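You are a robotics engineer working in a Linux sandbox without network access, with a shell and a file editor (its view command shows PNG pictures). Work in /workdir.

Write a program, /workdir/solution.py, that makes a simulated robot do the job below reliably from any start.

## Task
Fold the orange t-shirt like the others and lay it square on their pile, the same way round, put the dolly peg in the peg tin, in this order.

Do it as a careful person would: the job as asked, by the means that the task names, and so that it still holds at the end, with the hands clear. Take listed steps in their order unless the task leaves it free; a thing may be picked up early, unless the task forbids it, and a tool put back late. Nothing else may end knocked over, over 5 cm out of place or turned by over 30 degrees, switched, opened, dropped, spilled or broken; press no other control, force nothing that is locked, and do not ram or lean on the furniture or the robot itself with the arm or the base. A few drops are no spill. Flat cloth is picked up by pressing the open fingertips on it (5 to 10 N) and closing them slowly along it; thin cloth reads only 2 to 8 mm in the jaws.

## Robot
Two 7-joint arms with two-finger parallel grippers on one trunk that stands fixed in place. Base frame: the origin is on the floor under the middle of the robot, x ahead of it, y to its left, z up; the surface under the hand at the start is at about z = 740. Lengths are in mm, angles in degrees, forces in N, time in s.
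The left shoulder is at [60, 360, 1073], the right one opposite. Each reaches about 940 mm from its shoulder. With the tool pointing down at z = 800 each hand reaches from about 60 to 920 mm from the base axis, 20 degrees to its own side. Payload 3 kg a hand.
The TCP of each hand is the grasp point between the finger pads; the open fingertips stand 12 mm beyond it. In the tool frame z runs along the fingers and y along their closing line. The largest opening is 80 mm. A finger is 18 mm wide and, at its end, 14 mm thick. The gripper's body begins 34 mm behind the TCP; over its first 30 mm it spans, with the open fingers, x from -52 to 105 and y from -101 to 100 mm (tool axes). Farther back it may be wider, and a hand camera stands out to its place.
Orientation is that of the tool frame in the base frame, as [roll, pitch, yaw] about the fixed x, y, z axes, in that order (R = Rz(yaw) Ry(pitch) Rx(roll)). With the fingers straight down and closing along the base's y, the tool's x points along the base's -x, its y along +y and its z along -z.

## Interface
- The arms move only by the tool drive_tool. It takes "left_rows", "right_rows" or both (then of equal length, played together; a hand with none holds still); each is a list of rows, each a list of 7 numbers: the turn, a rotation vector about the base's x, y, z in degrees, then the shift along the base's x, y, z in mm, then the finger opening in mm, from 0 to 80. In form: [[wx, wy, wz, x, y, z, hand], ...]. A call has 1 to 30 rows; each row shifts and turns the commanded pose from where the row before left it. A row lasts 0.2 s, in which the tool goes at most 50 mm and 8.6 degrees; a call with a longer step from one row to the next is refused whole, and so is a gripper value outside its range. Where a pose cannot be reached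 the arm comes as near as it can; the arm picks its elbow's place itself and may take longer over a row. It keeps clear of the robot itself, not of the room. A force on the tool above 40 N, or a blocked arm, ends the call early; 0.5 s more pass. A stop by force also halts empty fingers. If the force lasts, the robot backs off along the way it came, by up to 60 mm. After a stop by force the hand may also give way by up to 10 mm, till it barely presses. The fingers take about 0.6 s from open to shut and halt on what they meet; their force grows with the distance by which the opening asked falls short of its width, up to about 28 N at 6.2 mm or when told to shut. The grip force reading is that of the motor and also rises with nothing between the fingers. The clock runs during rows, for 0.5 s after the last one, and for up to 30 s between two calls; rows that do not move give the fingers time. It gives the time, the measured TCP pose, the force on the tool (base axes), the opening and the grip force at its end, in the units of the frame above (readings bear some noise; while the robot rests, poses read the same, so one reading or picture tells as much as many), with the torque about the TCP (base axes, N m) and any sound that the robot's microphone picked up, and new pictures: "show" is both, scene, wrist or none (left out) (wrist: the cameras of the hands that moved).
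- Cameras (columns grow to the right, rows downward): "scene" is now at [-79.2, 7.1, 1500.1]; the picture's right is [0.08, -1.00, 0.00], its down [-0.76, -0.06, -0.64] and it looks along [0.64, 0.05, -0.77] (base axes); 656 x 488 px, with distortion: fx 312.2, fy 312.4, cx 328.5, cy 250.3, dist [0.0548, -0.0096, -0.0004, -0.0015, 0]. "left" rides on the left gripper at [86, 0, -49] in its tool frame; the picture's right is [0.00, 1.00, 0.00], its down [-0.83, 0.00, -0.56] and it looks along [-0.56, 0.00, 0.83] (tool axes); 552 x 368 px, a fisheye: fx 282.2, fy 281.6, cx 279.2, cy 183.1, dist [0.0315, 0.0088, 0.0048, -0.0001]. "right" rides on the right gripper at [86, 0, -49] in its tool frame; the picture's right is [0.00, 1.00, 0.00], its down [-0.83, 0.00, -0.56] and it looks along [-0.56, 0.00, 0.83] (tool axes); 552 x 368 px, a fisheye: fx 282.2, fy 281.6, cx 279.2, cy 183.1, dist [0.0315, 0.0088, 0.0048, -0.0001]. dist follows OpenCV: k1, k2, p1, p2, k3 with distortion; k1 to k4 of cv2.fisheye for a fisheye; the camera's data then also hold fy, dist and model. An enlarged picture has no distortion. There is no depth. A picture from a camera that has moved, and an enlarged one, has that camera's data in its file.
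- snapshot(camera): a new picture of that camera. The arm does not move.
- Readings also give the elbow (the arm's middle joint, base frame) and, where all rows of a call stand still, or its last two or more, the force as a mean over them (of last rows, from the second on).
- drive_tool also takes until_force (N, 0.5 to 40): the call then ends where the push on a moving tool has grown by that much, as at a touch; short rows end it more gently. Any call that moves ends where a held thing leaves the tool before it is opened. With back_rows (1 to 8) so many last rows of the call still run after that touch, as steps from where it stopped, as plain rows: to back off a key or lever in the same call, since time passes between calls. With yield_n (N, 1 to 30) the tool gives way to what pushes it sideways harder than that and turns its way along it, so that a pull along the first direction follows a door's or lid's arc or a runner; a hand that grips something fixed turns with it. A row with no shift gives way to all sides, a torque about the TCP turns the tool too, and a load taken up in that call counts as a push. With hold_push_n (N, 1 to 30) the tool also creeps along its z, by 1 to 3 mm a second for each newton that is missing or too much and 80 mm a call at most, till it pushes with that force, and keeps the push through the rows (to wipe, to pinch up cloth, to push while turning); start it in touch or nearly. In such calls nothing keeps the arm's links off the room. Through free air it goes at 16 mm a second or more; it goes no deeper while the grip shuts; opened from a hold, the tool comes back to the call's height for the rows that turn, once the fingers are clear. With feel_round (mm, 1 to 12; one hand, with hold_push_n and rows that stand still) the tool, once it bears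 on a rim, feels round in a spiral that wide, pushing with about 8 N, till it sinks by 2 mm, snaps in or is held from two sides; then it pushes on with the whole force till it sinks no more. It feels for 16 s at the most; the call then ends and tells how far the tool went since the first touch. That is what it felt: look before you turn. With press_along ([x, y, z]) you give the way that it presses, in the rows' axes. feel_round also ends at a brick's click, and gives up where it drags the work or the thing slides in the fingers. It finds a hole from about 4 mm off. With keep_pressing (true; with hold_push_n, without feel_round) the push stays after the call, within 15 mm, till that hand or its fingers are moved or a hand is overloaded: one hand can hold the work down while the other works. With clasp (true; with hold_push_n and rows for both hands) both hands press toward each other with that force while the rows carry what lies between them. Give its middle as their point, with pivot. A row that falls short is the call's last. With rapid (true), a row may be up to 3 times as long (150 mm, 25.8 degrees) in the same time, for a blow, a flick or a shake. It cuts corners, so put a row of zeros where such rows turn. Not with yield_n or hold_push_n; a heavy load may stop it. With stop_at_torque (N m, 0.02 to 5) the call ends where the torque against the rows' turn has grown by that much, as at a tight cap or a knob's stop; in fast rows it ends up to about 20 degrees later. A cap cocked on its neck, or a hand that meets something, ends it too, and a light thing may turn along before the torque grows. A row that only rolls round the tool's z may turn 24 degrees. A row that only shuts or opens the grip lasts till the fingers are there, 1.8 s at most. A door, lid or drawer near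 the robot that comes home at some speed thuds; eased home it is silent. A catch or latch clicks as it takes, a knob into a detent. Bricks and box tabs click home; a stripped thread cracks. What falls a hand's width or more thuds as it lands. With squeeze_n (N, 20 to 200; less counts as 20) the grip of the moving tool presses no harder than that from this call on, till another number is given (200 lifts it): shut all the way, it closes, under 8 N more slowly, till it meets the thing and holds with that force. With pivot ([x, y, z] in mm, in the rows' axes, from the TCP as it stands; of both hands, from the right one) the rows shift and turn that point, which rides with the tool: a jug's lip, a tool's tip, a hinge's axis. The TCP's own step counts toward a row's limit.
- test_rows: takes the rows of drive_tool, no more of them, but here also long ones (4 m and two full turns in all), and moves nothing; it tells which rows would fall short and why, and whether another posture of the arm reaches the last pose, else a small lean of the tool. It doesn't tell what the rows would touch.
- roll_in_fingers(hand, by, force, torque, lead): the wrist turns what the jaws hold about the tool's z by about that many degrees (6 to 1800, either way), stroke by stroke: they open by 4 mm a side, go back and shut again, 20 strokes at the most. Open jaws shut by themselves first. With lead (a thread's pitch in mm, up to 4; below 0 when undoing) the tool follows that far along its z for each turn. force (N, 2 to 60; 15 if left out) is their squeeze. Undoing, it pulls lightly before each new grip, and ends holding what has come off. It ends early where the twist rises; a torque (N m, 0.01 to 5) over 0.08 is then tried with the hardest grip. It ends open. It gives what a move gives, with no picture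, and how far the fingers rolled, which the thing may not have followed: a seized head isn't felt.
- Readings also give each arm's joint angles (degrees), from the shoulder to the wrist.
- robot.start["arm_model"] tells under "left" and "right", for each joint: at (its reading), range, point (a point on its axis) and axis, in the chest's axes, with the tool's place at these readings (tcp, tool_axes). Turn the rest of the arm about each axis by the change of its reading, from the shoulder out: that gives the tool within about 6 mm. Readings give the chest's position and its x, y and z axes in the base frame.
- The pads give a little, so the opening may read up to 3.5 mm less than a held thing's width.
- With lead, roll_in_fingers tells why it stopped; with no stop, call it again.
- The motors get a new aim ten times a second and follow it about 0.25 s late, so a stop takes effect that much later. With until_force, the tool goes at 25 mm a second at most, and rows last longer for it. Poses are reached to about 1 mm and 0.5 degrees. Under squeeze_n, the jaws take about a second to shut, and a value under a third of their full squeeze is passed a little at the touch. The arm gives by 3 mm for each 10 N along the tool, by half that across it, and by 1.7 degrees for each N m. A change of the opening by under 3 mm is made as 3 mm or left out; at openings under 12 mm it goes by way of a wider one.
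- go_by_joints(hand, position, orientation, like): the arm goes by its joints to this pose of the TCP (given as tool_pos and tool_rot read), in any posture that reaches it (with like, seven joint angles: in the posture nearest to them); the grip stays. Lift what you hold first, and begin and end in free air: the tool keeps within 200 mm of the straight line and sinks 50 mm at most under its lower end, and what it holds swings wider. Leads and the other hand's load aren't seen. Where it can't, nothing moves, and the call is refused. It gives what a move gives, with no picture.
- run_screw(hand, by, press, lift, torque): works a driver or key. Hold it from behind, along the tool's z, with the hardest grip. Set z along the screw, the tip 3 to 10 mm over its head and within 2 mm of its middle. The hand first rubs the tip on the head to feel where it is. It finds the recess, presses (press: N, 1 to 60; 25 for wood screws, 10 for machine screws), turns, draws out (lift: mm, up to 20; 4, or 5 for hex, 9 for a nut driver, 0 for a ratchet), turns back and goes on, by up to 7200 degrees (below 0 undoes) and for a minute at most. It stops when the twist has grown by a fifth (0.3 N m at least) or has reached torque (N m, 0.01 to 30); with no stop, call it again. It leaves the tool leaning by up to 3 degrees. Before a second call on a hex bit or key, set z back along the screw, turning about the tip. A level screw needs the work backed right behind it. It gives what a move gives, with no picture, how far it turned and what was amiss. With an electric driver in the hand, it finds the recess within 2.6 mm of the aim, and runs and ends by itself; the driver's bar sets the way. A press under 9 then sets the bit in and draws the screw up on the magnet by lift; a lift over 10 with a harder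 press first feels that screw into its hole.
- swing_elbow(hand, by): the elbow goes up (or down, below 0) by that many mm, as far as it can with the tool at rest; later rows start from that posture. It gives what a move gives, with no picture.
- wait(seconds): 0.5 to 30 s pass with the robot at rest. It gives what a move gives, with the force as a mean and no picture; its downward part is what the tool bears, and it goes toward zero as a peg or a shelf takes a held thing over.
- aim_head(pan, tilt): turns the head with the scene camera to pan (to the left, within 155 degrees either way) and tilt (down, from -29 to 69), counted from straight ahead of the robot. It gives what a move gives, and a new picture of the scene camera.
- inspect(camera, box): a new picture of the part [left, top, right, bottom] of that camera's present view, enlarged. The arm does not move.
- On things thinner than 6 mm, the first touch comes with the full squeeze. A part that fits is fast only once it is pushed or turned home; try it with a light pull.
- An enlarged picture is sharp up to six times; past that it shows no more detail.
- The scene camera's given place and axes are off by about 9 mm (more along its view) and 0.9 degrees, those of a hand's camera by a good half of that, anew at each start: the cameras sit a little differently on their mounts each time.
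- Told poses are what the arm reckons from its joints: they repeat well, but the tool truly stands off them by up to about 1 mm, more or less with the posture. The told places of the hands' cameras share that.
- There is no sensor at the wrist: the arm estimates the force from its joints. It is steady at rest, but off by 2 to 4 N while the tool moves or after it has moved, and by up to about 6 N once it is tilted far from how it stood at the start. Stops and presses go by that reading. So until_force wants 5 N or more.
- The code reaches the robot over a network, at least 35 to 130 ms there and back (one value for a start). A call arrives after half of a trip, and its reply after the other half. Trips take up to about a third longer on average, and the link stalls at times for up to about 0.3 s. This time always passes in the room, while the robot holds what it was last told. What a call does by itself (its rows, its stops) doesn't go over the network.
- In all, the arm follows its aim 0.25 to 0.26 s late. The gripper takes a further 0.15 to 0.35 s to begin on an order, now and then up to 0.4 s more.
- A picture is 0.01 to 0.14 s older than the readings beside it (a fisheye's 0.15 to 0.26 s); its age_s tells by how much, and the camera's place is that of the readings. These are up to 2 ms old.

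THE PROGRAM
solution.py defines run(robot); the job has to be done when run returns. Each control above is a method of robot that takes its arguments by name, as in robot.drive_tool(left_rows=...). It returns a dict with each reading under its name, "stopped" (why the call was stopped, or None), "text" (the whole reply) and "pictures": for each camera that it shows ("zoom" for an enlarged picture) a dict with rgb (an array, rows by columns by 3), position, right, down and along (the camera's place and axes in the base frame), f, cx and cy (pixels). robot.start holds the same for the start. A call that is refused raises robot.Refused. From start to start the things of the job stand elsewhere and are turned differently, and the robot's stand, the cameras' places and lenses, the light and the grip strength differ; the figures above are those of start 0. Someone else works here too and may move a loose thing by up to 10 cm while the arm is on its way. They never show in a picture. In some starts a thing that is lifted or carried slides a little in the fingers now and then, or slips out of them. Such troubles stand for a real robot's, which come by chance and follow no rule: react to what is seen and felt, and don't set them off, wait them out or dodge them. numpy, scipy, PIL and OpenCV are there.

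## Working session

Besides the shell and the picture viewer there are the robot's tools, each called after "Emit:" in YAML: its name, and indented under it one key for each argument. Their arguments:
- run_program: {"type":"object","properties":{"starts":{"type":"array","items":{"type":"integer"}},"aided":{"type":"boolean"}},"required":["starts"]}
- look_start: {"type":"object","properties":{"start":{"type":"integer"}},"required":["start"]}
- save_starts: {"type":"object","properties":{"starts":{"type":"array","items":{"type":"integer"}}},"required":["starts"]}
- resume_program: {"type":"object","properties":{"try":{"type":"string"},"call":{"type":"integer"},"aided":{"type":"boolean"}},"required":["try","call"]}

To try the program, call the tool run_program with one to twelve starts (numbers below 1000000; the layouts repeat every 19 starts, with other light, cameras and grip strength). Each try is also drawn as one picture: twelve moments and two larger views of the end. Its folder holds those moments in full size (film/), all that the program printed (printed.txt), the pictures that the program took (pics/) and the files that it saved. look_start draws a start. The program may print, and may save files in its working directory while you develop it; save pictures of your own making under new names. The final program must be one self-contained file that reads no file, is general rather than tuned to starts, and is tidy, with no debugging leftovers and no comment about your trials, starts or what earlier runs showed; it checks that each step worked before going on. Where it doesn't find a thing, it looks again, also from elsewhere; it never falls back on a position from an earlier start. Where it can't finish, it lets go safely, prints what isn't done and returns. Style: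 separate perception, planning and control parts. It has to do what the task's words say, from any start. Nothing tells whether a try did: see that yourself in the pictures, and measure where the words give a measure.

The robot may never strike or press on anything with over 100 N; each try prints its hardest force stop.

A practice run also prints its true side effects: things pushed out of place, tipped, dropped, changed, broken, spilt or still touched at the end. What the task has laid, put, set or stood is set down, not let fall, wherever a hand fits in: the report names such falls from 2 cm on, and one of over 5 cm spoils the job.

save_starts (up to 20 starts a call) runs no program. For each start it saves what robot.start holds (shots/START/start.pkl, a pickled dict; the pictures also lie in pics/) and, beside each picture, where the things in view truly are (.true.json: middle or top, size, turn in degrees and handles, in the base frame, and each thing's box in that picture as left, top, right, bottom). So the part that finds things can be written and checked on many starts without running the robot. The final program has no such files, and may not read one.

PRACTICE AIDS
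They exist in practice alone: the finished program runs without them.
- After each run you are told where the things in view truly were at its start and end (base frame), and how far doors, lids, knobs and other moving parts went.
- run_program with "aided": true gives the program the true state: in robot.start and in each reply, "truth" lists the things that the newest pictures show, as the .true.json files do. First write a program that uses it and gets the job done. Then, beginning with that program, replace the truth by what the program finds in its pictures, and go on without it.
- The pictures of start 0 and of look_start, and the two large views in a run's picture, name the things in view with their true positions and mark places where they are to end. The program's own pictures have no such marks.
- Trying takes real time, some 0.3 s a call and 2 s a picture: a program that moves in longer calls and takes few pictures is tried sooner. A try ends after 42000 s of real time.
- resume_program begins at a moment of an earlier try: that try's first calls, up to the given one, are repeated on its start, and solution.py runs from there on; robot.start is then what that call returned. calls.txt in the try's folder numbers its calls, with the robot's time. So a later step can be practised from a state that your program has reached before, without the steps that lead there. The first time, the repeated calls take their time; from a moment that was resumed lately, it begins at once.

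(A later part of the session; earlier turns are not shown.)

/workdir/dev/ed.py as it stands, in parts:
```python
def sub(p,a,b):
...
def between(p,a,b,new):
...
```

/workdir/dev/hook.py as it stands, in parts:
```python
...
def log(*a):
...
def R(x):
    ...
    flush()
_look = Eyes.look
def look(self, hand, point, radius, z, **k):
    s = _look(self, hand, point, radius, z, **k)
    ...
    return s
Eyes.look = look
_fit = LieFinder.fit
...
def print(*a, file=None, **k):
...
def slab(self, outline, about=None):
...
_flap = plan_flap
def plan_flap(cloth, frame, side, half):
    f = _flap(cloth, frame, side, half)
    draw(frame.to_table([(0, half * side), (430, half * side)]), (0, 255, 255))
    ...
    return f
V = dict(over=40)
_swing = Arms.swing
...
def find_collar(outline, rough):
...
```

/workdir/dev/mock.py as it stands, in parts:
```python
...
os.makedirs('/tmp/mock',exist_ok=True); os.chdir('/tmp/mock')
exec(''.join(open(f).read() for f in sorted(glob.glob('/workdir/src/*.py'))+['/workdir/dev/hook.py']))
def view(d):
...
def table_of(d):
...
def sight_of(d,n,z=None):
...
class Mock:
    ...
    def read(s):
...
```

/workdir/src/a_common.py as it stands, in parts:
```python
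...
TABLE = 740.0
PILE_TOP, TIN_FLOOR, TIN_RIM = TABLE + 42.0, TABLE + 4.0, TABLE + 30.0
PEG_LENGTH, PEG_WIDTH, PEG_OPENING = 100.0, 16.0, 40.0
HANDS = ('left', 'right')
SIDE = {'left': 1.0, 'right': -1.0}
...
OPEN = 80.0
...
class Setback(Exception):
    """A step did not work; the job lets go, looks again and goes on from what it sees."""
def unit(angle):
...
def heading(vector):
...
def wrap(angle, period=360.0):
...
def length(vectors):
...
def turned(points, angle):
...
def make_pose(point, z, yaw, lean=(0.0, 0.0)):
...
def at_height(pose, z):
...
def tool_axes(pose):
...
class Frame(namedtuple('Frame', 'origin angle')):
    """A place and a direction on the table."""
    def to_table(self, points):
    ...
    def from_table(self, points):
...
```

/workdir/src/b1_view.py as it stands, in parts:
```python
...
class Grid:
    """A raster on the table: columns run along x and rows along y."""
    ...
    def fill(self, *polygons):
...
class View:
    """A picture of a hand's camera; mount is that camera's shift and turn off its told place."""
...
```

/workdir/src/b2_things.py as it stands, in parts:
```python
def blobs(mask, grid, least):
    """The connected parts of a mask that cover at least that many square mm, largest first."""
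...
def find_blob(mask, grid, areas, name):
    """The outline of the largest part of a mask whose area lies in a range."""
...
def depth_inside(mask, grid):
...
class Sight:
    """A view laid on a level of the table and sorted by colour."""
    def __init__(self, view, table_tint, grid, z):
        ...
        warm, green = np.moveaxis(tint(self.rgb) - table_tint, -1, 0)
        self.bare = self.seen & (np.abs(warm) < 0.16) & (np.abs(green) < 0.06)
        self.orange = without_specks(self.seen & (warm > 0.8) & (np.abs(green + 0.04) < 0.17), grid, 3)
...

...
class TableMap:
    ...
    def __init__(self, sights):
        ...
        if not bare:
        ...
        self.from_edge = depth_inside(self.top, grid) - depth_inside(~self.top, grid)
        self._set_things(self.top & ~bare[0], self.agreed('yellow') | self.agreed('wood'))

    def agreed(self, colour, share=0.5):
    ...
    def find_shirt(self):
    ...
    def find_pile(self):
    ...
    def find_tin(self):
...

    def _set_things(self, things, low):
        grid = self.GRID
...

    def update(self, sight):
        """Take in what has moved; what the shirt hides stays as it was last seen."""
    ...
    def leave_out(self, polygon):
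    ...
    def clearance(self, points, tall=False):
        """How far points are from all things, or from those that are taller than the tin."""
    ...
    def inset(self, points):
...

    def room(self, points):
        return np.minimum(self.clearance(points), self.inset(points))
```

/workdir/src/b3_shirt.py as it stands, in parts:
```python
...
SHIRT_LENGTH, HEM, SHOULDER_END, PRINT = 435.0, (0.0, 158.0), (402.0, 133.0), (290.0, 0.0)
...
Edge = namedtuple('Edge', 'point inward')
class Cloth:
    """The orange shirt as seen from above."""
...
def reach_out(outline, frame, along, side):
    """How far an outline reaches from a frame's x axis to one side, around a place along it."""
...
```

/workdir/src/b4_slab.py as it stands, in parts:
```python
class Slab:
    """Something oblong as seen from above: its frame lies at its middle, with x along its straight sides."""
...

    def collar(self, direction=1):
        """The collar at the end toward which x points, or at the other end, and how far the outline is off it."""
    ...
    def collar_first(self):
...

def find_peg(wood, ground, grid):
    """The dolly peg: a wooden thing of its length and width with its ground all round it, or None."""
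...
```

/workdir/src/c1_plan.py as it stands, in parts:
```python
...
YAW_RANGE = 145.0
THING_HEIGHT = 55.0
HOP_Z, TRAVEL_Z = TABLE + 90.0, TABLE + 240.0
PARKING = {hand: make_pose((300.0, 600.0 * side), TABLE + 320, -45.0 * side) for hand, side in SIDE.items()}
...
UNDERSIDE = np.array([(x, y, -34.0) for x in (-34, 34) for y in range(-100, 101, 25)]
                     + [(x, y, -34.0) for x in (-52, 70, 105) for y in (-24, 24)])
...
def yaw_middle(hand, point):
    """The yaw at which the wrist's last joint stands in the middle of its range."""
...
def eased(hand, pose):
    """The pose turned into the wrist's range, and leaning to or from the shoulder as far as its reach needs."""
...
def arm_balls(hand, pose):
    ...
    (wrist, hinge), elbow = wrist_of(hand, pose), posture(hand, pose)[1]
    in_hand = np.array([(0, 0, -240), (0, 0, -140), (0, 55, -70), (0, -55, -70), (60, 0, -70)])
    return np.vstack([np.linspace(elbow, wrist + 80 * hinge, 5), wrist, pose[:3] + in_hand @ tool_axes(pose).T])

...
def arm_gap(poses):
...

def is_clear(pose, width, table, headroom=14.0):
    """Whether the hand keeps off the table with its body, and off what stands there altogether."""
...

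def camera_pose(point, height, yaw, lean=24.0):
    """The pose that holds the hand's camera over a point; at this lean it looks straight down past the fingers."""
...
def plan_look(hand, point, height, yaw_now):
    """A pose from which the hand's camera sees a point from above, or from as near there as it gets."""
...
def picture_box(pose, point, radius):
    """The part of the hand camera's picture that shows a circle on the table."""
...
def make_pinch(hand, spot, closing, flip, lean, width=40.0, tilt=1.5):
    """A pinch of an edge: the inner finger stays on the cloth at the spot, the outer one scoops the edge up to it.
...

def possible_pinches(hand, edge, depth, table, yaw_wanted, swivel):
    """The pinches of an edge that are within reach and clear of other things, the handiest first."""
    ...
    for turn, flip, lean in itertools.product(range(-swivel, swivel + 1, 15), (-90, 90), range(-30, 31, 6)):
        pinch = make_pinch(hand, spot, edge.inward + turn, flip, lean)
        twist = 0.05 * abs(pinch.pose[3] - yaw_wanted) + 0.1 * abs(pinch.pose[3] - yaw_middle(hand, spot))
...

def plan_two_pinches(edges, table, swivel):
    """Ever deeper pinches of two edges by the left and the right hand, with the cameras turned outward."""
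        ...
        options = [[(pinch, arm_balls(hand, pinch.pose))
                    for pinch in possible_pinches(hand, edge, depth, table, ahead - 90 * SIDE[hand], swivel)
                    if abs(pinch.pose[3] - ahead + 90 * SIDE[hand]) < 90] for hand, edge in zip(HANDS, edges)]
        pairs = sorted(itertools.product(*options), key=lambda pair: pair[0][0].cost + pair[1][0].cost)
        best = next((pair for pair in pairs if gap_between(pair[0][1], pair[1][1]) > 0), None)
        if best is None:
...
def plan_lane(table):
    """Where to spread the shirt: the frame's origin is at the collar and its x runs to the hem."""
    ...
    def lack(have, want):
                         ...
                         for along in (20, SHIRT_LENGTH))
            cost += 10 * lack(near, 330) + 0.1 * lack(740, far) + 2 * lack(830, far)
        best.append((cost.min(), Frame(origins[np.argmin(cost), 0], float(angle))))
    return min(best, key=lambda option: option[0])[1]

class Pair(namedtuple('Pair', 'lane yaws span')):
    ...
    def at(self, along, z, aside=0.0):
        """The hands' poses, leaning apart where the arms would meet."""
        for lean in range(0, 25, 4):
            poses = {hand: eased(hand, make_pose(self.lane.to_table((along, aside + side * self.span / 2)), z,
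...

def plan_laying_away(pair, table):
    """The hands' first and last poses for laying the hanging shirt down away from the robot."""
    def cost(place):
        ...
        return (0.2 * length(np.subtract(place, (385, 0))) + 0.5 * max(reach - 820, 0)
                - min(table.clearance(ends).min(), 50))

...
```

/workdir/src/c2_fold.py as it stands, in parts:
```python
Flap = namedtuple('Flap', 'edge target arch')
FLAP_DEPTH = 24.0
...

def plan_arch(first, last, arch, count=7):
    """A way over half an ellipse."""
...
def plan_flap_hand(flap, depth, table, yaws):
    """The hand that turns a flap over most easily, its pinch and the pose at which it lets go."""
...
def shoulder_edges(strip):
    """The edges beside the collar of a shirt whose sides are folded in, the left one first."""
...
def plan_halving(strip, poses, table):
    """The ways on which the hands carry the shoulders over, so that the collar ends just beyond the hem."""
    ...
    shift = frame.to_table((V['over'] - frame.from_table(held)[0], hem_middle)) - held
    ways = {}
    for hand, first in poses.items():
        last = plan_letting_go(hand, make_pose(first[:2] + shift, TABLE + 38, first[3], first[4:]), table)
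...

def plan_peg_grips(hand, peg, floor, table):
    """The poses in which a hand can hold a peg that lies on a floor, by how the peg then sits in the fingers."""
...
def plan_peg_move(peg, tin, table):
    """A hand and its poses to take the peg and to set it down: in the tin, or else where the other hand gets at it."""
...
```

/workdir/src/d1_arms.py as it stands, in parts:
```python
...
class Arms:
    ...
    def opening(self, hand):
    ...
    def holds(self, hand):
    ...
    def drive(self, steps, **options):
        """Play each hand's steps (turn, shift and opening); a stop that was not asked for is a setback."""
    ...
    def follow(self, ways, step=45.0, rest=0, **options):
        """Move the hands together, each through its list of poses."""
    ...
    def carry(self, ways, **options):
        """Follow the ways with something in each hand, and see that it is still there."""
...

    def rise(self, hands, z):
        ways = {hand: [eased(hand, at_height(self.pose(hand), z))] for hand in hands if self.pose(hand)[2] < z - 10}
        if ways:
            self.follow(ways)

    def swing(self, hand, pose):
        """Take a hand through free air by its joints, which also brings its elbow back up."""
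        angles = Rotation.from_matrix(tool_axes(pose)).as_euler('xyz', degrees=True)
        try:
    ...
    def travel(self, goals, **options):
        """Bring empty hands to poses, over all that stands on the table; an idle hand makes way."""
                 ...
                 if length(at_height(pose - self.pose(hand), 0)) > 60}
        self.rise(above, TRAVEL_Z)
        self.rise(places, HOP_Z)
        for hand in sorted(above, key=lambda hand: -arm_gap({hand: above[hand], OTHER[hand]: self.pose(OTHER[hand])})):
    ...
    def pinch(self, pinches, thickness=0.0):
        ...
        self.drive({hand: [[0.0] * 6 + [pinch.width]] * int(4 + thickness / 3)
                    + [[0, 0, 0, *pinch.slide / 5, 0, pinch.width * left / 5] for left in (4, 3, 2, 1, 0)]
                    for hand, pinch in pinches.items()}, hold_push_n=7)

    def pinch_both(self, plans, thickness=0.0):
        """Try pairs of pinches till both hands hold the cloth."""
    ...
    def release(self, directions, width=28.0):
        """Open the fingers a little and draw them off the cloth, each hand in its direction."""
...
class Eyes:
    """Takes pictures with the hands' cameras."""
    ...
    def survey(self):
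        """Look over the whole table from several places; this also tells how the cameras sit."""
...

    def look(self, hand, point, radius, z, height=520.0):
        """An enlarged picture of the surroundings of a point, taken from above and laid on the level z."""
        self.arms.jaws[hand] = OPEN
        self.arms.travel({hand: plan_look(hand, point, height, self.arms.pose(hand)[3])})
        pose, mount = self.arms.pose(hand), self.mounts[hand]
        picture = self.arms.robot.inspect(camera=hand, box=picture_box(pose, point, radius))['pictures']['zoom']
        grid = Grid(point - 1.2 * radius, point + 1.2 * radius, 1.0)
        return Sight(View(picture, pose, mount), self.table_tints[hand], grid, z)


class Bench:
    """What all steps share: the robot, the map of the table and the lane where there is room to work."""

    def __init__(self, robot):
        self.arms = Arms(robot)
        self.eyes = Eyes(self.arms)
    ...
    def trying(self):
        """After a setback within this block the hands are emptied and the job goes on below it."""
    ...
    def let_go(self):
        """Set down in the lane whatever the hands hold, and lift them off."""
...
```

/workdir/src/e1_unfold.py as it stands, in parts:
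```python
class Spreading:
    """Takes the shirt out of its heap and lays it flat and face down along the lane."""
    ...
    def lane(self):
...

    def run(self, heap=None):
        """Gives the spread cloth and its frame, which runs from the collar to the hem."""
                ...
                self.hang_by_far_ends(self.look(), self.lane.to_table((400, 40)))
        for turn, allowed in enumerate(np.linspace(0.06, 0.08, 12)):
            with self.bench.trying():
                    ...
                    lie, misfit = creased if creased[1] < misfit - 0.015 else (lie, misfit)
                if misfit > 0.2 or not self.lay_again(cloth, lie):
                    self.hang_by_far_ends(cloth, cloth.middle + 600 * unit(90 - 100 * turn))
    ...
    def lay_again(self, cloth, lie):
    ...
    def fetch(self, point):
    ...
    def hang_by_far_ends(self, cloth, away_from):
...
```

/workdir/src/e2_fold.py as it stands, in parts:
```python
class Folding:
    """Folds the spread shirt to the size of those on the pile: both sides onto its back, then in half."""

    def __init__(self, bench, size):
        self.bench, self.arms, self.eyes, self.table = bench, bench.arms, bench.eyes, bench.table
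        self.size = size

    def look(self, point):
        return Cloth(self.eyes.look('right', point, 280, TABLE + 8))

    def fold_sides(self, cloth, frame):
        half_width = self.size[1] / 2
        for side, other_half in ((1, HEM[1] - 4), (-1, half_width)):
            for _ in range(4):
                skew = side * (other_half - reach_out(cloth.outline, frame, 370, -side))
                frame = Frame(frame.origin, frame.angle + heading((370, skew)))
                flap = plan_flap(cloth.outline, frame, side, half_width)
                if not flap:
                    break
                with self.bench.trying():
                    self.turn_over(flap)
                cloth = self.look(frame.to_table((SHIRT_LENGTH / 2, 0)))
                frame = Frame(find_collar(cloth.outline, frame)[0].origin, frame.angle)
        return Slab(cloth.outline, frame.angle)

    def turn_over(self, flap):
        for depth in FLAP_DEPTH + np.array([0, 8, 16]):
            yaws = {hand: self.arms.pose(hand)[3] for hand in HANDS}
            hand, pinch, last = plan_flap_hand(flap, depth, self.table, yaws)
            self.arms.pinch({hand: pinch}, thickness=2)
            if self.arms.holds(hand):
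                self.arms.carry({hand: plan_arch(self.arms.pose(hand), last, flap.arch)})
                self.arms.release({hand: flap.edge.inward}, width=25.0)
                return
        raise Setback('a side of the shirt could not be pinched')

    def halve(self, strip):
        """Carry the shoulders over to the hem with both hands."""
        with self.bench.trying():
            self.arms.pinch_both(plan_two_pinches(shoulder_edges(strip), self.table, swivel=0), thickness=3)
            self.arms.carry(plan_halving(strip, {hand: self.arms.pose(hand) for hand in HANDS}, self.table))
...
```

View /workdir/pics/a.png

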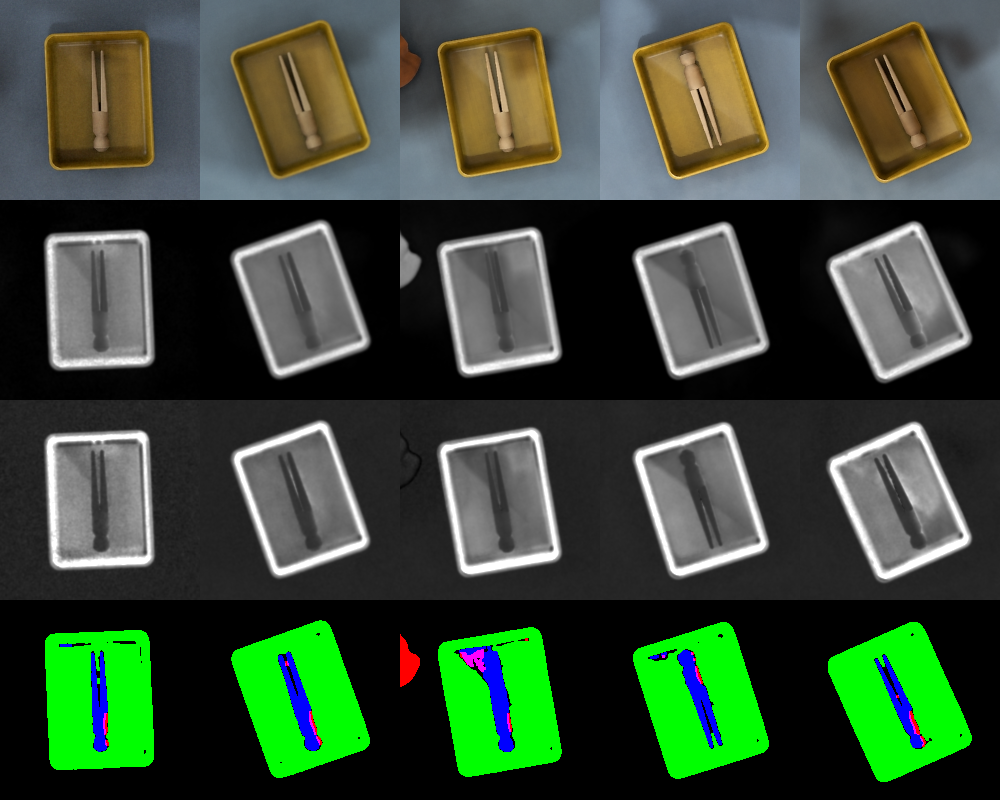

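```bash
cd /workdir && cp -r src /tmp/src_029 && cat > /tmp/e.py <<'E'
exec(open('/workdir/dev/ed.py').read())
# ---- perception
sub('src/b2_things.py',"""        self.bare = self.seen &""","""        self.greenness = green
        self.bare = self.seen &""")
sub('src/b2_things.py',"""        self._set_things(self.top & ~bare[0]""","""        self.far_edge = np.where(self.top, grid.points[..., 0], 0).max(1)
        self._set_things(self.top & ~bare[0]""")
sub('src/b2_things.py',"""    def _set_things(self, things, low):""","""    def find_peg(self):
        ground = self.agreed('bare') | self.agreed('yellow')
        return find_peg([self.agreed('wood', share) & self.top for share in (0.3, 0.5)], ground, self.GRID).origin

    def _set_things(self, things, low):""")
sub('src/b2_things.py',"""    def room(self, points):""","""    def overreach(self, points):
        \"\"\"How far points reach beyond the table's far edge, behind which tall things may stand.\"\"\"
        rows = self.far_edge > np.median(self.far_edge) - 100
        return (points[:, 0] - np.interp(points[:, 1], self.GRID.points[rows, 0, 1], self.far_edge[rows])).max()

    def room(self, points):""")
between('src/b4_slab.py',"def find_peg(",None,'''def creased_share(cloth, slab):
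    """The share of a folded shirt's top, away from its collar, print and rim, that shows sharp shadows."""
    light = np.log(cloth.sight.rgb[..., 0].astype(np.float32) + 6)
    sharp = ndimage.gaussian_gradient_magnitude(light, 2.0) > 0.035
    neck = slab.frame.to_table((slab.size[0] / 2, 0))
    plain = (depth_inside(cloth.sight.orange, cloth.grid) > 14) & (length(cloth.grid.points - neck) > 95)
    return (sharp & plain).sum() / (plain.sum() + 1)


def faults_of_fold(cloth, slab, pile):
    """In what a folded shirt is unlike those on the pile."""
    collar, miss = slab.collar()
    checks = {'its size is wrong': np.all(np.abs(slab.size - pile.size - 6) < 18),
              'it is not square': slab.fullness > 0.8,
              'something sticks out': slab.bulge() < 15,
              'its collar is not in the middle': miss < 7 and abs(slab.frame.from_table(collar.origin)[1]) < 20,
              'its front is not on top': cloth.print_shows,
              'it is not smooth': creased_share(cloth, slab) < 0.08}
    return [fault for fault, fine in checks.items() if not fine]


def edge_offset(slab, pile):
    """The most by which a corner of a slab lies off the pile's edges."""
    corners = np.array([(1, 1), (1, -1), (-1, -1), (-1, 1)]) / 2
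    return np.abs(pile.frame.from_table(slab.frame.to_table(corners * slab.size)) - corners * pile.size).max()


def find_peg(masks, ground, grid):
    """The dolly peg: in one of the masks of wood, a thing of its length and width with its ground all round it."""
    found = []
    for wood in masks:
        for part in blobs(ndimage.binary_closing(wood, np.ones((int(6 / grid.cell) | 1,) * 2)), grid, 500):
            middle, sides, angle = cv2.minAreaRect(grid.points[part].astype(np.float32))
            around = ground[np.abs(depth_inside(~part, grid) - 12) < 4].mean()
            unlike = abs(max(sides) - PEG_LENGTH) / 30 + abs(min(sides) - PEG_WIDTH) / 20 + 2 * (1 - around)
            if unlike < 1.3:
                found.append((unlike, Frame(np.array(middle), angle + 90 * (sides[1] > sides[0]))))
    if not found:
        raise Setback('the dolly peg is not in sight')
    return min(found, key=lambda option: option[0])[1]


def lies_in(peg, tin):
    ends = peg.to_table([(-PEG_LENGTH / 2, 0), (PEG_LENGTH / 2, 0)])
    return np.all(np.abs(tin.frame.from_table(ends)) < tin.size / 2)


def is_in_place(tin, sight):
    """Whether a close view shows the tin's yellow where the tin was seen before, and not beside it."""
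    beyond = (np.abs(tin.frame.from_table(sight.grid.points[sight.yellow])) - tin.size / 2).max(-1)
    return (beyond < 0).sum() > 1500 and (beyond > 6).sum() < 150


''')
sub('src/b4_slab.py',"""    def collar(self, direction=1):""",'''    def bulge(self):
        """The most by which a part of either side, or of the end that x points away from, stands out of the rest."""
        grid = Grid(-self.size / 2, self.size / 2, 1.0)
        mask = grid.fill(self.frame.from_table(self.outline))
        return max(np.median(side.argmax(0)) for side in (mask, mask[::-1], mask.T))

    def collar(self, direction=1):''')
# ---- planning
sub('src/c1_plan.py',"THING_HEIGHT = 55.0\nHOP_Z, TRAVEL_Z = TABLE + 90.0, TABLE + 240.0","THING_HEIGHT, MOST_OVERREACH = 55.0, 35.0\nHOP_Z, TRAVEL_Z = TABLE + 90.0, TABLE + 290.0")
between('src/c1_plan.py',"def is_clear(","def camera_pose(",'''def parted(poses, gap, lean=0.0, shift=0.0):
    """Both hands' poses, leaning or shifted apart in steps of that size till the arms keep a gap."""
    away = unit(heading(poses['left'] - poses['right']))
    for count in range(9):
        step = count * make_pose(shift * away, 0.0, 0.0, lean * away)
        apart = {hand: eased(hand, poses[hand] + side * step) for hand, side in SIDE.items()}
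        if arm_gap(apart) > gap:
            break
    return apart


def in_base(pose, points):
    return pose[:3] + np.asarray(points) @ tool_axes(pose).T


def is_clear(pose, width, table, headroom=14.0):
    """Whether the hand keeps off the table with its body, and off what stands on and behind it altogether."""
    body = in_base(pose, UNDERSIDE)
    points = np.vstack([body, in_base(pose, [(x, side * (width / 2 + 14), 10) for x in (-9, 9) for side in (-1, 1)])])
    return body[:, 2].min() > TABLE + headroom and table.overreach(body) < MOST_OVERREACH and all(
        np.all(table.clearance(points[points[:, 2] < top, :2], tall) > 14)
        for top, tall in ((TIN_RIM + 8, False), (TABLE + THING_HEIGHT, True)))


def plan_letting_go(hand, pose, table):
    """The pose brought within reach, drawn back and raised till the hand's body is off the cloth and other things."""
    pose = eased(hand, pose)
    pose[0] -= max(table.overreach(in_base(pose, UNDERSIDE)) + 15 - MOST_OVERREACH, 0)
    while pose[2] < HOP_Z and not is_clear(eased(hand, pose), 28.0, table, headroom=38.0):
        pose = at_height(pose, pose[2] + 3)
    return eased(hand, pose)


''')
sub('src/c1_plan.py',"""    in_hand = np.array([(0, 0, -240), (0, 0, -140), (0, 55, -70), (0, -55, -70), (60, 0, -70)])
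    return np.vstack([np.linspace(elbow, wrist + 80 * hinge, 5), wrist, pose[:3] + in_hand @ tool_axes(pose).T])""",
"""    in_hand = [(0, 0, -240), (0, 0, -140), (0, 55, -70), (0, -55, -70), (60, 0, -70)]
    return np.vstack([np.linspace(elbow, wrist + 80 * hinge, 5), wrist, in_base(pose, in_hand)])""")
sub('src/c1_plan.py',"def possible_pinches(hand, edge, depth, table, yaw_wanted, swivel):","def possible_pinches(hand, edge, depth, table, yaw_wanted, swivel, **style):")
sub('src/c1_plan.py',"edge.inward + turn, flip, lean)","edge.inward + turn, flip, lean, **style)")
sub('src/c1_plan.py',"def plan_two_pinches(edges, table, swivel):","def plan_two_pinches(edges, table, swivel, **style):")
sub('src/c1_plan.py',"ahead - 90 * SIDE[hand], swivel)\n","ahead - 90 * SIDE[hand], swivel, **style)\n")
sub('src/c1_plan.py',"pair[1][1]) > 0), None)","pair[1][1]) > 14), None)")
sub('src/c1_plan.py',"""            cost += 10 * lack(near, 330) + 0.1 * lack(740, far) + 2 * lack(830, far)
""","""            cost += 10 * lack(near, 330) + 0.1 * lack(740, far) + 2 * lack(830, far)
            cost += 10 * lack(table.inset(origins[:, 0] + turned((SHIRT_LENGTH, 75 * side), angle)), 85)
""")
between('src/c1_plan.py',"        for lean in range(0, 25, 4):","def plan_laying_away(","""        return parted({hand: make_pose(self.lane.to_table((along, aside + side * self.span / 2)), z, self.yaws[hand])
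                       for hand, side in SIDE.items()}, 15.0, lean=3.0)


""")
sub('src/c1_plan.py',"""                - min(table.clearance(ends).min(), 50))""","""                + max(table.overreach(ends) + 80, 0) - min(table.clearance(ends).min(), 50))""")
between('src/c2_fold.py',"def plan_flap(","def plan_arch(",'''def sleeve_end(points, beyond):
    """Where the sleeve reaches out farthest, in points along and out from the shirt's middle."""
    along, out = points.T
    return points[np.argmax(out - 2 * np.maximum(np.abs(along - 112) - 20, 0) - 1e3 * (out < beyond))]


def plan_flap(outline, frame, side, half_width, flat):
    """What is to be turned onto the shirt's back next on one side: the hem's corner, the sleeve or nothing.

    Flat is the outline, in the shirt's frame, from before any of it was turned over.
    """
    points = frame.from_table(outline) * (1, side)
    along, out = points.T
    hem = along[np.abs(out) < 60].max(initial=0)
    if out[along > hem - 70].max(initial=0) > half_width + 20:
        corner = points[np.argmax(along + out)]
        tip = points[np.argmax(out - 5 * np.abs(along - corner[0] + 22))]
        place, reach, crease = hem - 22, HEM[1], half_width - V['hem']
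    elif out[along < 200].max(initial=0) > half_width + 30:
        tip = sleeve_end(points, half_width + 28)
        place, reach = sleeve_end(flat * (1, side), half_width + 28)
        place, reach, crease = place - V['shift'], min(reach, tip[1] + 35), half_width - V['sleeve']
    else:
        return None
    swing = reach - FLAP_DEPTH - crease
    target = frame.to_table((place, side * (crease - swing)))
    return Flap(Edge(frame.to_table(tip * (1, side)), frame.angle - 90 * side), target, 0.65 * swing)


''')
between('src/c2_fold.py',"    ways = {}\n    for hand, first in poses.items():","def plan_peg_grips(",'''    ends = parted({hand: make_pose(pose[:2] + shift, TABLE + 38, pose[3]) for hand, pose in poses.items()}, 20.0, lean=3.0)
    ends = {hand: plan_letting_go(hand, pose, table) for hand, pose in ends.items()}
    stations = [parted({hand: at_height(pose + share * (ends[hand] - pose), max(TABLE + z, ends[hand][2]))
                        for hand, pose in poses.items()}, 15.0, lean=2.0)
                for share, z in ((0.07, 70), (0.25, 140), (0.51, 180), (0.77, 140), (0.96, 75), (1.0, 0))]
    return {hand: [station[hand] for station in stations] for hand in HANDS}


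''')
# ---- control
between('src/d1_arms.py',"    def rise(self","    def swing(self",'''    def rise(self, hands, z):
        poses = {hand: eased(hand, at_height(self.pose(hand), z)) for hand in hands if self.pose(hand)[2] < z - 10}
        if len(poses) == 2:
            poses = parted(poses, 70.0, shift=10.0)
        if poses:
            self.follow({hand: [pose] for hand, pose in poses.items()})

''')
sub('src/d1_arms.py',"""        self.rise(above, TRAVEL_Z)
""","""        if len(above) == 2:
            above = parted(above, 70.0, shift=10.0)
        self.rise(above, TRAVEL_Z)
""")
sub('src/d1_arms.py',"""pinch.width * left / 5] for left in (4, 3, 2, 1, 0)]
                    for hand""","""pinch.width * left / 5] for left in (4, 3, 2, 1, 0)]
                    + [[0.0] * 7] * 2 for hand""")
between('src/d1_arms.py',"    def look(self, hand, point, radius","class Bench:",'''    def look(self, hand, point, radius, z, height=520.0):
        """An enlarged picture of the surroundings of a point, taken from above and laid on the level z."""
        self.arms.jaws[hand] = OPEN
        self.arms.travel({hand: plan_look(hand, point, height, self.arms.pose(hand)[3])})
        return self.glance(hand, point, radius, z)

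    def glance(self, hand, point, radius, z):
        """The same from where the hand is."""
        pose, mount = self.arms.pose(hand), self.mounts[hand]
        picture = self.arms.robot.inspect(camera=hand, box=picture_box(pose, point, radius))['pictures']['zoom']
        grid = Grid(point - 1.2 * radius, point + 1.2 * radius, 1.0)
        return Sight(View(picture, pose, mount), self.table_tints[hand], grid, z)


''')
sub('src/e1_unfold.py',"if misfit > 0.2 or not self.lay_again(cloth, lie):","if misfit > 0.2 or turn % 5 == 4 or not self.lay_again(cloth, lie):")
open('/workdir/src/e2_fold.py','w').write('''class Folding:
    """Folds the spread shirt to the size of those on the pile: both sides onto its back, then in half."""

    def __init__(self, bench, pile):
        self.bench, self.arms, self.eyes, self.table = bench, bench.arms, bench.eyes, bench.table
        self.pile = pile

    def run(self, cloth, frame):
        """Gives the frame of the folded shirt, with x toward its collar."""
        strip = self.fold_sides(cloth, frame)
        if np.any(np.abs(strip.size - (SHIRT_LENGTH, self.pile.size[1])) > 30) or strip.fullness < 0.82:
            raise Setback("the shirt's sides are not folded in straight")
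        self.halve(strip)
        return Frame(strip.frame.to_table((strip.size[0] / 3, 0)), strip.frame.angle)

    def fold_sides(self, cloth, frame):
        half_width, flat = self.pile.size[1] / 2, frame.from_table(cloth.outline)
        for side, other_half in ((1, HEM[1] - 4), (-1, half_width - V['hem'] + 3)):
            for _ in range(4):
                skew = side * (other_half - reach_out(cloth.outline, frame, 370, -side))
                frame = Frame(frame.origin, frame.angle + heading((370, skew)))
                flap = plan_flap(cloth.outline, frame, side, half_width, flat)
                if not flap:
                    break
                with self.bench.trying():
                    self.turn_over(flap)
                cloth = Cloth(self.eyes.look('right', frame.to_table((SHIRT_LENGTH / 2, 0)), 280, TABLE + 8))
                collar, miss = find_collar(cloth.outline, frame)
                if miss > 8:
                    raise Setback('the shirt has been dragged out of shape')
                frame = Frame(collar.origin, frame.angle)
        return Slab(cloth.outline, frame.angle)

    def turn_over(self, flap):
        for depth in FLAP_DEPTH + np.array([0, 8, 16]):
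            yaws = {hand: self.arms.pose(hand)[3] for hand in HANDS}
            hand, pinch, last = plan_flap_hand(flap, depth, self.table, yaws)
            self.arms.pinch({hand: pinch}, thickness=2)
            if self.arms.holds(hand):
                self.arms.carry({hand: plan_arch(self.arms.pose(hand), last, flap.arch)})
                self.arms.release({hand: flap.edge.inward}, width=25.0)
                return
        raise Setback('a side of the shirt could not be pinched')

    def halve(self, strip):
        """Carry the shoulders over to the hem with both hands."""
        self.arms.pinch_both(plan_two_pinches(shoulder_edges(strip), self.table, swivel=0, tilt=4.0), thickness=3)
        self.arms.carry(plan_halving(strip, {hand: self.arms.pose(hand) for hand in HANDS}, self.table))
        self.arms.release(dict.fromkeys(HANDS, strip.frame.angle), width=25.0)


class Stacking:
    """Slides the folded shirt beside the pile, draws it up onto the pile by its edge and squares it there."""

    GAP, ALL_LAYERS = 100.0, 5.8

    def __init__(self, bench):
        self.bench, self.arms, self.eyes, self.table = bench, bench.arms, bench.eyes, bench.table
        point = self.table.find_pile()
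        self.hand = 'left' if point[1] > 0 else 'right'
        self.pile = self.look_at_pile(point)

    def look_at_pile(self, point):
        sight = self.eyes.look(self.hand, point, 230, PILE_TOP - 4, height=440)
        return Slab(find_blob(sight.green, sight.grid, (25e3, 7e4), 'the pile of shirts')).collar_first()

    def look_at_shirt(self, frame, floor):
        """The folded shirt near a frame, which has to be as neat as the others."""
        cloth = Cloth(self.eyes.look(self.hand, frame.origin, 200, floor + 14, height=440))
        shirt = Slab(cloth.outline, frame.angle)
        faults = faults_of_fold(cloth, shirt, self.pile)
        if faults:
            raise Setback('the shirt is not folded neatly: ' + ', '.join(faults))
        return shirt

    def run(self, frame):
        shirt = self.look_at_shirt(frame, TABLE)
        self.pile = pile = self.look_at_pile(self.pile.frame.origin)
        side = np.sign(pile.frame.from_table(shirt.frame.origin)[1])
        beside = Frame(pile.frame.to_table((0, side * (pile.size[1] + self.GAP))), pile.frame.angle)
        for depth in (44, 54, 62):
            shirt = self.align(shirt, beside, TABLE, (8, 25, 4))
            if self.draw_up(shirt, side, depth):
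                break
            shirt = self.look_at_shirt(shirt.frame, TABLE)
        else:
            raise Setback('the folded shirt could not be pinched through all its layers')
        shirt = self.align(self.look_at_shirt(pile.frame, PILE_TOP), pile.frame, PILE_TOP, (7, 7, 3))
        if edge_offset(shirt, pile) > 22:
            raise Setback('the shirt does not lie square on the pile')

    def align(self, shirt, goal, floor, tolerance):
        """Slide the shirt till it lies within a tolerance along, across and in angle."""
        for _ in range(3):
            off = [*goal.from_table(shirt.frame.origin), wrap(shirt.frame.angle - goal.angle)]
            if np.all(np.abs(off) < tolerance):
                break
            shirt = self.look_at_shirt(self.slide(shirt.frame, goal, floor), floor)
        return shirt

    def slide(self, now, goal, floor):
        """Press the open fingers on the folded shirt and push it over a floor; gives where it should then lie."""
        hand, turn = self.hand, np.clip(wrap(goal.angle - now.angle), -100, 100)
        then = Frame(goal.origin, now.angle + turn)
        first, last = (frame.to_table((-12, 0)) for frame in (now, then))
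        middle = (yaw_middle(hand, first) + yaw_middle(hand, last) - turn) / 2
        yaw = middle + wrap(now.angle + 90 - middle, 180)
        self.arms.jaws[hand] = OPEN
        self.arms.travel({hand: eased(hand, make_pose(first, floor + 26, yaw))})
        self.arms.drive({hand: [[0.0] * 6 + [OPEN]] * 8}, hold_push_n=8)
        self.arms.follow({hand: [make_pose(last, min(self.arms.pose(hand)[2], floor + 21), yaw + turn)]},
                         step=20, rest=1, hold_push_n=8)
        return then

    def draw_up(self, shirt, side, depth):
        """Pinch the side that faces the pile and, if all layers are in the fingers, draw the shirt onto the pile."""
        hand, frame = self.hand, shirt.frame
        spot = frame.to_table((-14, -side * (reach_out(shirt.outline, frame, -14, -side) - depth)))
        closing = frame.angle + 90 * side
        flip = min((-90, 90), key=lambda flip: abs(wrap(closing + flip - yaw_middle(hand, spot))))
        self.arms.pinch({hand: make_pinch(hand, spot, closing, flip, 0, width=depth + 16.0, tilt=7.5)}, thickness=6)
        whole = self.arms.opening(hand) > self.ALL_LAYERS
        if whole:
            self.arms.carry({hand: plan_drawing_up(self.arms.pose(hand), frame, self.pile.frame, side)}, step=30)
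        self.arms.release({hand: closing + 180}, width=40.0)
        return whole


class PegPutting:
    """Puts the dolly peg in its tin."""

    def __init__(self, bench):
        self.bench, self.arms, self.eyes, self.table = bench, bench.arms, bench.eyes, bench.table

    def run(self):
        for attempt in range(4):
            with self.bench.trying():
                if attempt:
                    self.table = self.eyes.survey()
                self.work(self.table.find_peg(), self.table.find_tin())
                return
        raise Setback('the dolly peg is not in its tin')

    def work(self, peg_place, tin_place):
        """Move the peg till it is seen lying in the tin."""
        for _ in range(6):
            tin, peg = self.look_at_tin(tin_place), self.look_at_peg(peg_place)
            if lies_in(peg, tin):
                return
            hand, take, put = plan_peg_move(peg, tin.frame, self.table)
            with self.bench.trying():
                self.take(hand, take)
                self.bring(hand, take, put, tin)
            peg_place, tin_place = self.arms.pose(hand)[:2], tin.frame.origin
        raise Setback('the dolly peg does not come to lie in its tin')

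    def look(self, point, z):
        sight = self.eyes.look('left' if point[1] > 0 else 'right', point, 190, z, height=380)
        self.table.update(sight)
        return sight

    def look_at_tin(self, point):
        sight = self.look(point, TIN_RIM)
        return Slab(find_blob(sight.yellow, sight.grid, (6e3, 4e4), 'the peg tin'))

    def look_at_peg(self, point):
        sight = self.look(point, TABLE + PEG_WIDTH / 2)
        masks = [sight.wood & (sight.greenness < limit) for limit in (0.13, 0.10, 0.08)]
        peg = find_peg(masks, sight.bare | sight.yellow, sight.grid)
        self.table.leave_out(peg.to_table([(-70, -28), (70, -28), (70, 28), (-70, 28)]))
        return peg

    def take(self, hand, pose):
        self.arms.jaws[hand] = PEG_OPENING
        self.arms.travel({hand: at_height(pose, pose[2] + 34)})
        self.arms.follow({hand: [pose]}, step=6, until_force=8)
        self.arms.jaws[hand] = 0.0
        self.arms.drive({hand: [[0.0] * 7]})
        if abs(self.arms.opening(hand) - PEG_WIDTH) > 7:
            self.open_and_rise(hand)
            raise Setback('the fingers have missed the peg')

    def bring(self, hand, first, last, tin):
        """Carry the peg to a pose and set it down; if that is in the tin and the tin has gone, carry it back."""
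        self.arms.carry({hand: plan_peg_way(first, last, self.table)})
        if length(last[:2] - tin.frame.origin) < 30:
            if not is_in_place(tin, self.eyes.glance(hand, tin.frame.origin, 130, TIN_RIM)):
                first, last = last, first
                self.arms.carry({hand: plan_peg_way(first, last, self.table)})
        self.arms.follow({hand: [last]}, step=6, until_force=6)
        self.open_and_rise(hand)

    def open_and_rise(self, hand):
        self.arms.jaws[hand] = PEG_WIDTH + 14
        self.arms.drive({hand: [[0, 0, 0, 0, 0, up, self.arms.jaws[hand]] for up in (0, 0, 20, 45)]})


def put_shirt_on_pile(bench):
    """Spread, fold and stack the shirt; whenever the outcome is not neat, begin again from where it lies."""
    stacking, spreading = Stacking(bench), Spreading(bench)
    with bench.trying():
        spreading.open_up(bench.table.find_shirt())
    for _ in range(V['attempts']):
        with bench.trying():
            stacking.run(Folding(bench, stacking.pile).run(*spreading.run()))
            return
    raise Setback('the orange shirt does not lie neatly folded on the pile')


def run(robot):
    try:
        bench = Bench(robot)
    except Setback as setback:
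        print(f'Not done: neither the shirt nor the peg, because {setback}')
        return
    for step in (put_shirt_on_pile, lambda bench: PegPutting(bench).run()):
        try:
            step(bench)
        except Setback as setback:
            bench.let_go()
            print(f'Not done: {setback}')
    with suppress(Setback):
        bench.arms.travel({})
''')
sub('src/c2_fold.py',"def plan_peg_grips(",'''def plan_drawing_up(first, shirt, pile, side):
    """The way on which a hand lifts the folded shirt's edge over the pile and draws the rest up after it."""
    end = pile.to_table(shirt.from_table(first[:2]) - (0, 13 * side))
    yaw, way = first[3] + wrap(pile.angle - shirt.angle), length(first[:2] - end)
    return [make_pose(end + (first[:2] - end) * left / way, PILE_TOP + z, yaw)
            for left, z in ((way + 10, 28), (way - 5, 68), (130, 68), (90, 58), (12, 58), (0, 30))]


def plan_peg_grips(''')
open('/workdir/src/c2_fold.py','a').write('''def plan_peg_way(first, last, table):
    """A low way from over one pose to over another, rising only over what is taller than the tin."""
    way = []
    for pose in np.linspace(first, last, 14):
        ends = pose[:2] + np.outer((-1, 0, 1), PEG_LENGTH / 2 * unit(pose[3]))
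        blocked = table.clearance(ends, tall=True).min() < 15
        way.append(at_height(pose, pose[2] + (THING_HEIGHT + 10 if blocked else 38)))
    return way


''')
between('src/e1_unfold.py',"    def run(self, heap=None):","        for turn, allowed",'''    def open_up(self, heap):
        self.fetch(heap)
        self.hang_by_far_ends(self.look(), self.lane.to_table((400, 40)))

    def run(self):
        """Gives the spread cloth and its frame, which runs from the collar to the hem."""
''')
# ---- dev hook
sub('dev/hook.py',"def plan_flap(cloth, frame, side, half):\n    f = _flap(cloth, frame, side, half)","def plan_flap(cloth, frame, side, half, flat):\n    f = _flap(cloth, frame, side, half, flat)")
sub('dev/hook.py',"_look = Eyes.look\n","_look = Eyes.glance\n")
sub('dev/hook.py',"Eyes.look = look","Eyes.glance = look")
sub('dev/hook.py',"V = dict(over=40)","V = dict(over=30, hem=8, sleeve=5, shift=8, attempts=1)")
open('/workdir/dev/hook.py','a').write('''
_faults = faults_of_fold
def faults_of_fold(cloth, slab, pile):
    f = _faults(cloth, slab, pile); c, m = slab.collar()
    log('  FOLD', R(slab.size), 'full %.3f bulge %.0f collar %.1f y%.0f creased %.3f' % (slab.fullness, slab.bulge(), m, slab.frame.from_table(c.origin)[1], creased_share(cloth, slab)),
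        'off', R(pile.frame.from_table(slab.frame.origin)), '%.1f' % wrap(slab.frame.angle - pile.frame.angle), 'edge %.0f' % edge_offset(slab, pile), f)
    return [] if V.get('lax') and slab.fullness > 0.75 else f
def marked(cls, name, before, after):
    g = getattr(cls, name)
    def f(*a, **k):
        if before: log(before)
        r = g(*a, **k)
        if after: log(after)
        return r
    setattr(cls, name, f)
marked(Folding, 'fold_sides', None, 'STRIP'); marked(Stacking, 'run', None, 'STACKED'); marked(PegPutting, 'run', 'PEG', 'PEGDONE')
_run = run
''')
E
python /tmp/e.py && cat > /tmp/q.py <<'E'
exec(open('/workdir/dev/mock.py').read())
import builtins
for s,ns in ((190,(11,16,17)),(193,(12,14,15)),(195,(11,)),(199,(11,14,15)),(200,(11,13,14)),(206,(12,17,18))):
    d=f'029_start{s}'; x=sight_of(d,1); pile=Slab(find_blob(x.green,x.grid,(25e3,7e4),'')).collar_first()
    for n in ns:
        c=Cloth(sight_of(d,n)); faults_of_fold(c,Slab(c.outline,10),pile)
    log('FOLD pile',pile.bulge(),pile.collar()[1])
for s in (190,193,195,200,206):
    d=f'029_start{s}'; n=len(glob.glob(f'/workdir/runs/{d}/o*.pkl')); n=20 if s==195 else n
    x=sight_of(d,n,TIN_RIM); tin=Slab(find_blob(x.yellow,x.grid,(6e3,4e4),'')); x=sight_of(d,n,TABLE+8)
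    peg=find_peg([x.wood&(x.greenness<l) for l in (.13,.1,.08)],x.bare|x.yellow,x.grid); builtins.print(peg,lies_in(peg,tin))
for d in sorted(glob.glob('/workdir/runs/02[0589]*/survey.pkl')):
    d=d.split('/')[-2]
    try:
        t=table_of(d); l=plan_lane(t); builtins.print(d,l,np.median(t.far_edge),R(t.find_peg()))
    except Exception as e: builtins.print(d,repr(e))
E
python /tmp/q.py; grep FOLD /tmp/mock/log.txt
```

```text
Frame(origin=array([ 718.7, -388.5]), angle=87.70938873291016) True
Frame(origin=array([ 744.7, -636.2]), angle=71.56504821777344) True
Frame(origin=array([ 628.3, -453.3]), angle=81.11934661865234) True
Frame(origin=array([ 863.4, -401.4]), angle=70.01689147949219) True
Frame(origin=array([ 655.2, -531.6]), angle=65.55604553222656) True
020_start0 Frame(origin=array([330., -30.]), angle=0.0) 879.0 [743, 321]
020_start10 Frame(origin=array([420., -50.]), angle=3.0) 984.0 [764, 309]
020_start15 Frame(origin=array([ 350., -230.]), angle=12.0) 876.0 [739, 167]
020_start2 Frame(origin=array([420., -10.]), angle=0.0) 981.0 [746, 234]
020_start3 Frame(origin=array([ 340., -370.]), angle=21.0) 873.0 [780, 3]
020_start4 Frame(origin=array([ 310., -450.]), angle=24.0) 831.0 [652, -75]
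020_start8 Frame(origin=array([350., -60.]), angle=9.0) 882.0 [759, 281]
020_start9 Frame(origin=array([290.,  70.]), angle=0.0) 831.0 [723, 358]
025_start0 Frame(origin=array([330., -20.]), angle=0.0) 879.0 [743, 320]
025_start1 Frame(origin=array([ 320., -190.]), angle=21.0) 828.0 [700, 241]
025_start10 Frame(origin=array([420., -50.]), angle=3.0) 984.0 [764, 310]
025_start13 Frame(origin=array([300., -80.]), angle=0.0) 828.0 [610, 194]
025_start16 Frame(origin=array([ 330., -360.]), angle=27.0) 828.0 [727, 55]
025_start3 Frame(origin=array([ 340., -370.]), angle=21.0) 876.0 [780, 3]
025_start6 Frame(origin=array([420., -10.]), angle=0.0) 981.0 [765, 421]
025_start9 Frame(origin=array([290.,  70.]), angle=0.0) 828.0 [722, 356]
028_start0 Frame(origin=array([320.,   0.]), angle=0.0) 879.0 [744, 319]
028_start1 Frame(origin=array([ 310., -160.]), angle=18.0) 828.0 [700, 241]
028_start10 Frame(origin=array([420., -10.]), angle=0.0) 978.0 [765, 308]
028_start16 Frame(origin=array([290.,  40.]), angle=24.0) 828.0 [727, 56]
028_start3 Frame(origin=array([330.,  90.]), angle=0.0) 873.0 [778, 4]
028_start9 Frame(origin=array([280.,  60.]), angle=-6.0) 831.0 [723, 358]
029_start190 Frame(origin=array([330., -30.]), angle=0.0) 879.0 [742, 321]
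029_start193 Frame(origin=array([ 340., -370.]), angle=21.0) 879.0 [781, 4]
029_start195 Frame(origin=array([ 330., -260.]), angle=27.0) 825.0 [602, 137]
029_start199 Frame(origin=array([300.,  70.]), angle=0.0) 828.0 [722, 359]
029_start200 Frame(origin=array([420., -50.]), angle=3.0) 978.0 [764, 304]
029_start206 Frame(origin=array([ 330., -360.]), angle=27.0) 831.0 [729, 57]
  FOLD [234, 216] full 0.857 bulge 6 collar 3.6 y2 creased 0.102 off [277, 362] -1.5 edge 384 ['its size is wrong', 'it is not smooth']
  FOLD [231, 218] full 0.834 bulge 10 collar 5.1 y34 creased 0.226 off [11, 300] 1.2 edge 323 ['its size is wrong', 'its collar is not in the middle', 'it is not smooth']
  FOLD [220, 298] full 0.656 bulge 35 collar 3.9 y20 creased 0.116 off [21, 55] 24.1 edge 147 ['its size is wrong', 'it is not square', 'something sticks out', 'its front is not on top', 'it is not smooth']
FOLD pile 4.0 2.4976633
  FOLD [232, 215] full 0.842 bulge 14 collar 4.6 y8 creased 0.006 off [243, 491] 22.2 edge 545 ['its size is wrong']
  FOLD [232, 215] full 0.836 bulge 13 collar 4.3 y8 creased 0.010 off [8, 298] -0.4 edge 317 ['its size is wrong']
  FOLD [197, 308] full 0.678 bulge 29 collar 2.9 y40 creased 0.045 off [15, 38] 16.1 edge 124 ['its size is wrong', 'it is not square', 'something sticks out', 'its collar is not in the middle', 'its front is not on top']
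FOLD pile 3.0 2.4472136
  FOLD [283, 201] full 0.838 bulge 33 collar 4.4 y-8 creased 0.211 off [213, 455] 20.9 edge 510 ['its size is wrong', 'something sticks out', 'its front is not on top', 'it is not smooth']
FOLD pile 3.0 2.4620948
  FOLD [237, 199] full 0.832 bulge 11 collar 4.3 y14 creased 0.003 off [274, 355] -9.9 edge 384 []
  FOLD [238, 197] full 0.824 bulge 11 collar 5.1 y14 creased 0.017 off [2, 290] -1.7 edge 303 []
  FOLD [234, 205] full 0.817 bulge 11 collar 3.0 y4 creased 0.017 off [9, 1] -5.2 edge 27 ['its size is wrong']
FOLD pile 3.0 2.5305
  FOLD [236, 212] full 0.855 bulge 11 collar 3.9 y-6 creased 0.000 off [284, 407] 3.9 edge 431 ['its size is wrong']
  FOLD [232, 209] full 0.857 bulge 12 collar 5.2 y-2 creased 0.000 off [0, 296] 0.9 edge 312 ['its size is wrong']
  FOLD [225, 215] full 0.864 bulge 8 collar 3.6 y6 creased 0.001 off [6, -3] -3.1 edge 26 ['its size is wrong']
FOLD pile 3.0 2.4674191
  FOLD [233, 214] full 0.862 bulge 8 collar 3.1 y12 creased 0.000 off [279, 489] 23.2 edge 544 ['its size is wrong']
  FOLD [229, 212] full 0.846 bulge 10 collar 3.6 y18 creased 0.000 off [23, 304] 2.4 edge 325 ['its size is wrong']
  FOLD [229, 221] full 0.845 bulge 10 collar 4.5 y6 creased 0.001 off [20, -3] -8.6 edge 41 ['its size is wrong']
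FOLD pile 3.0 2.4768004
```

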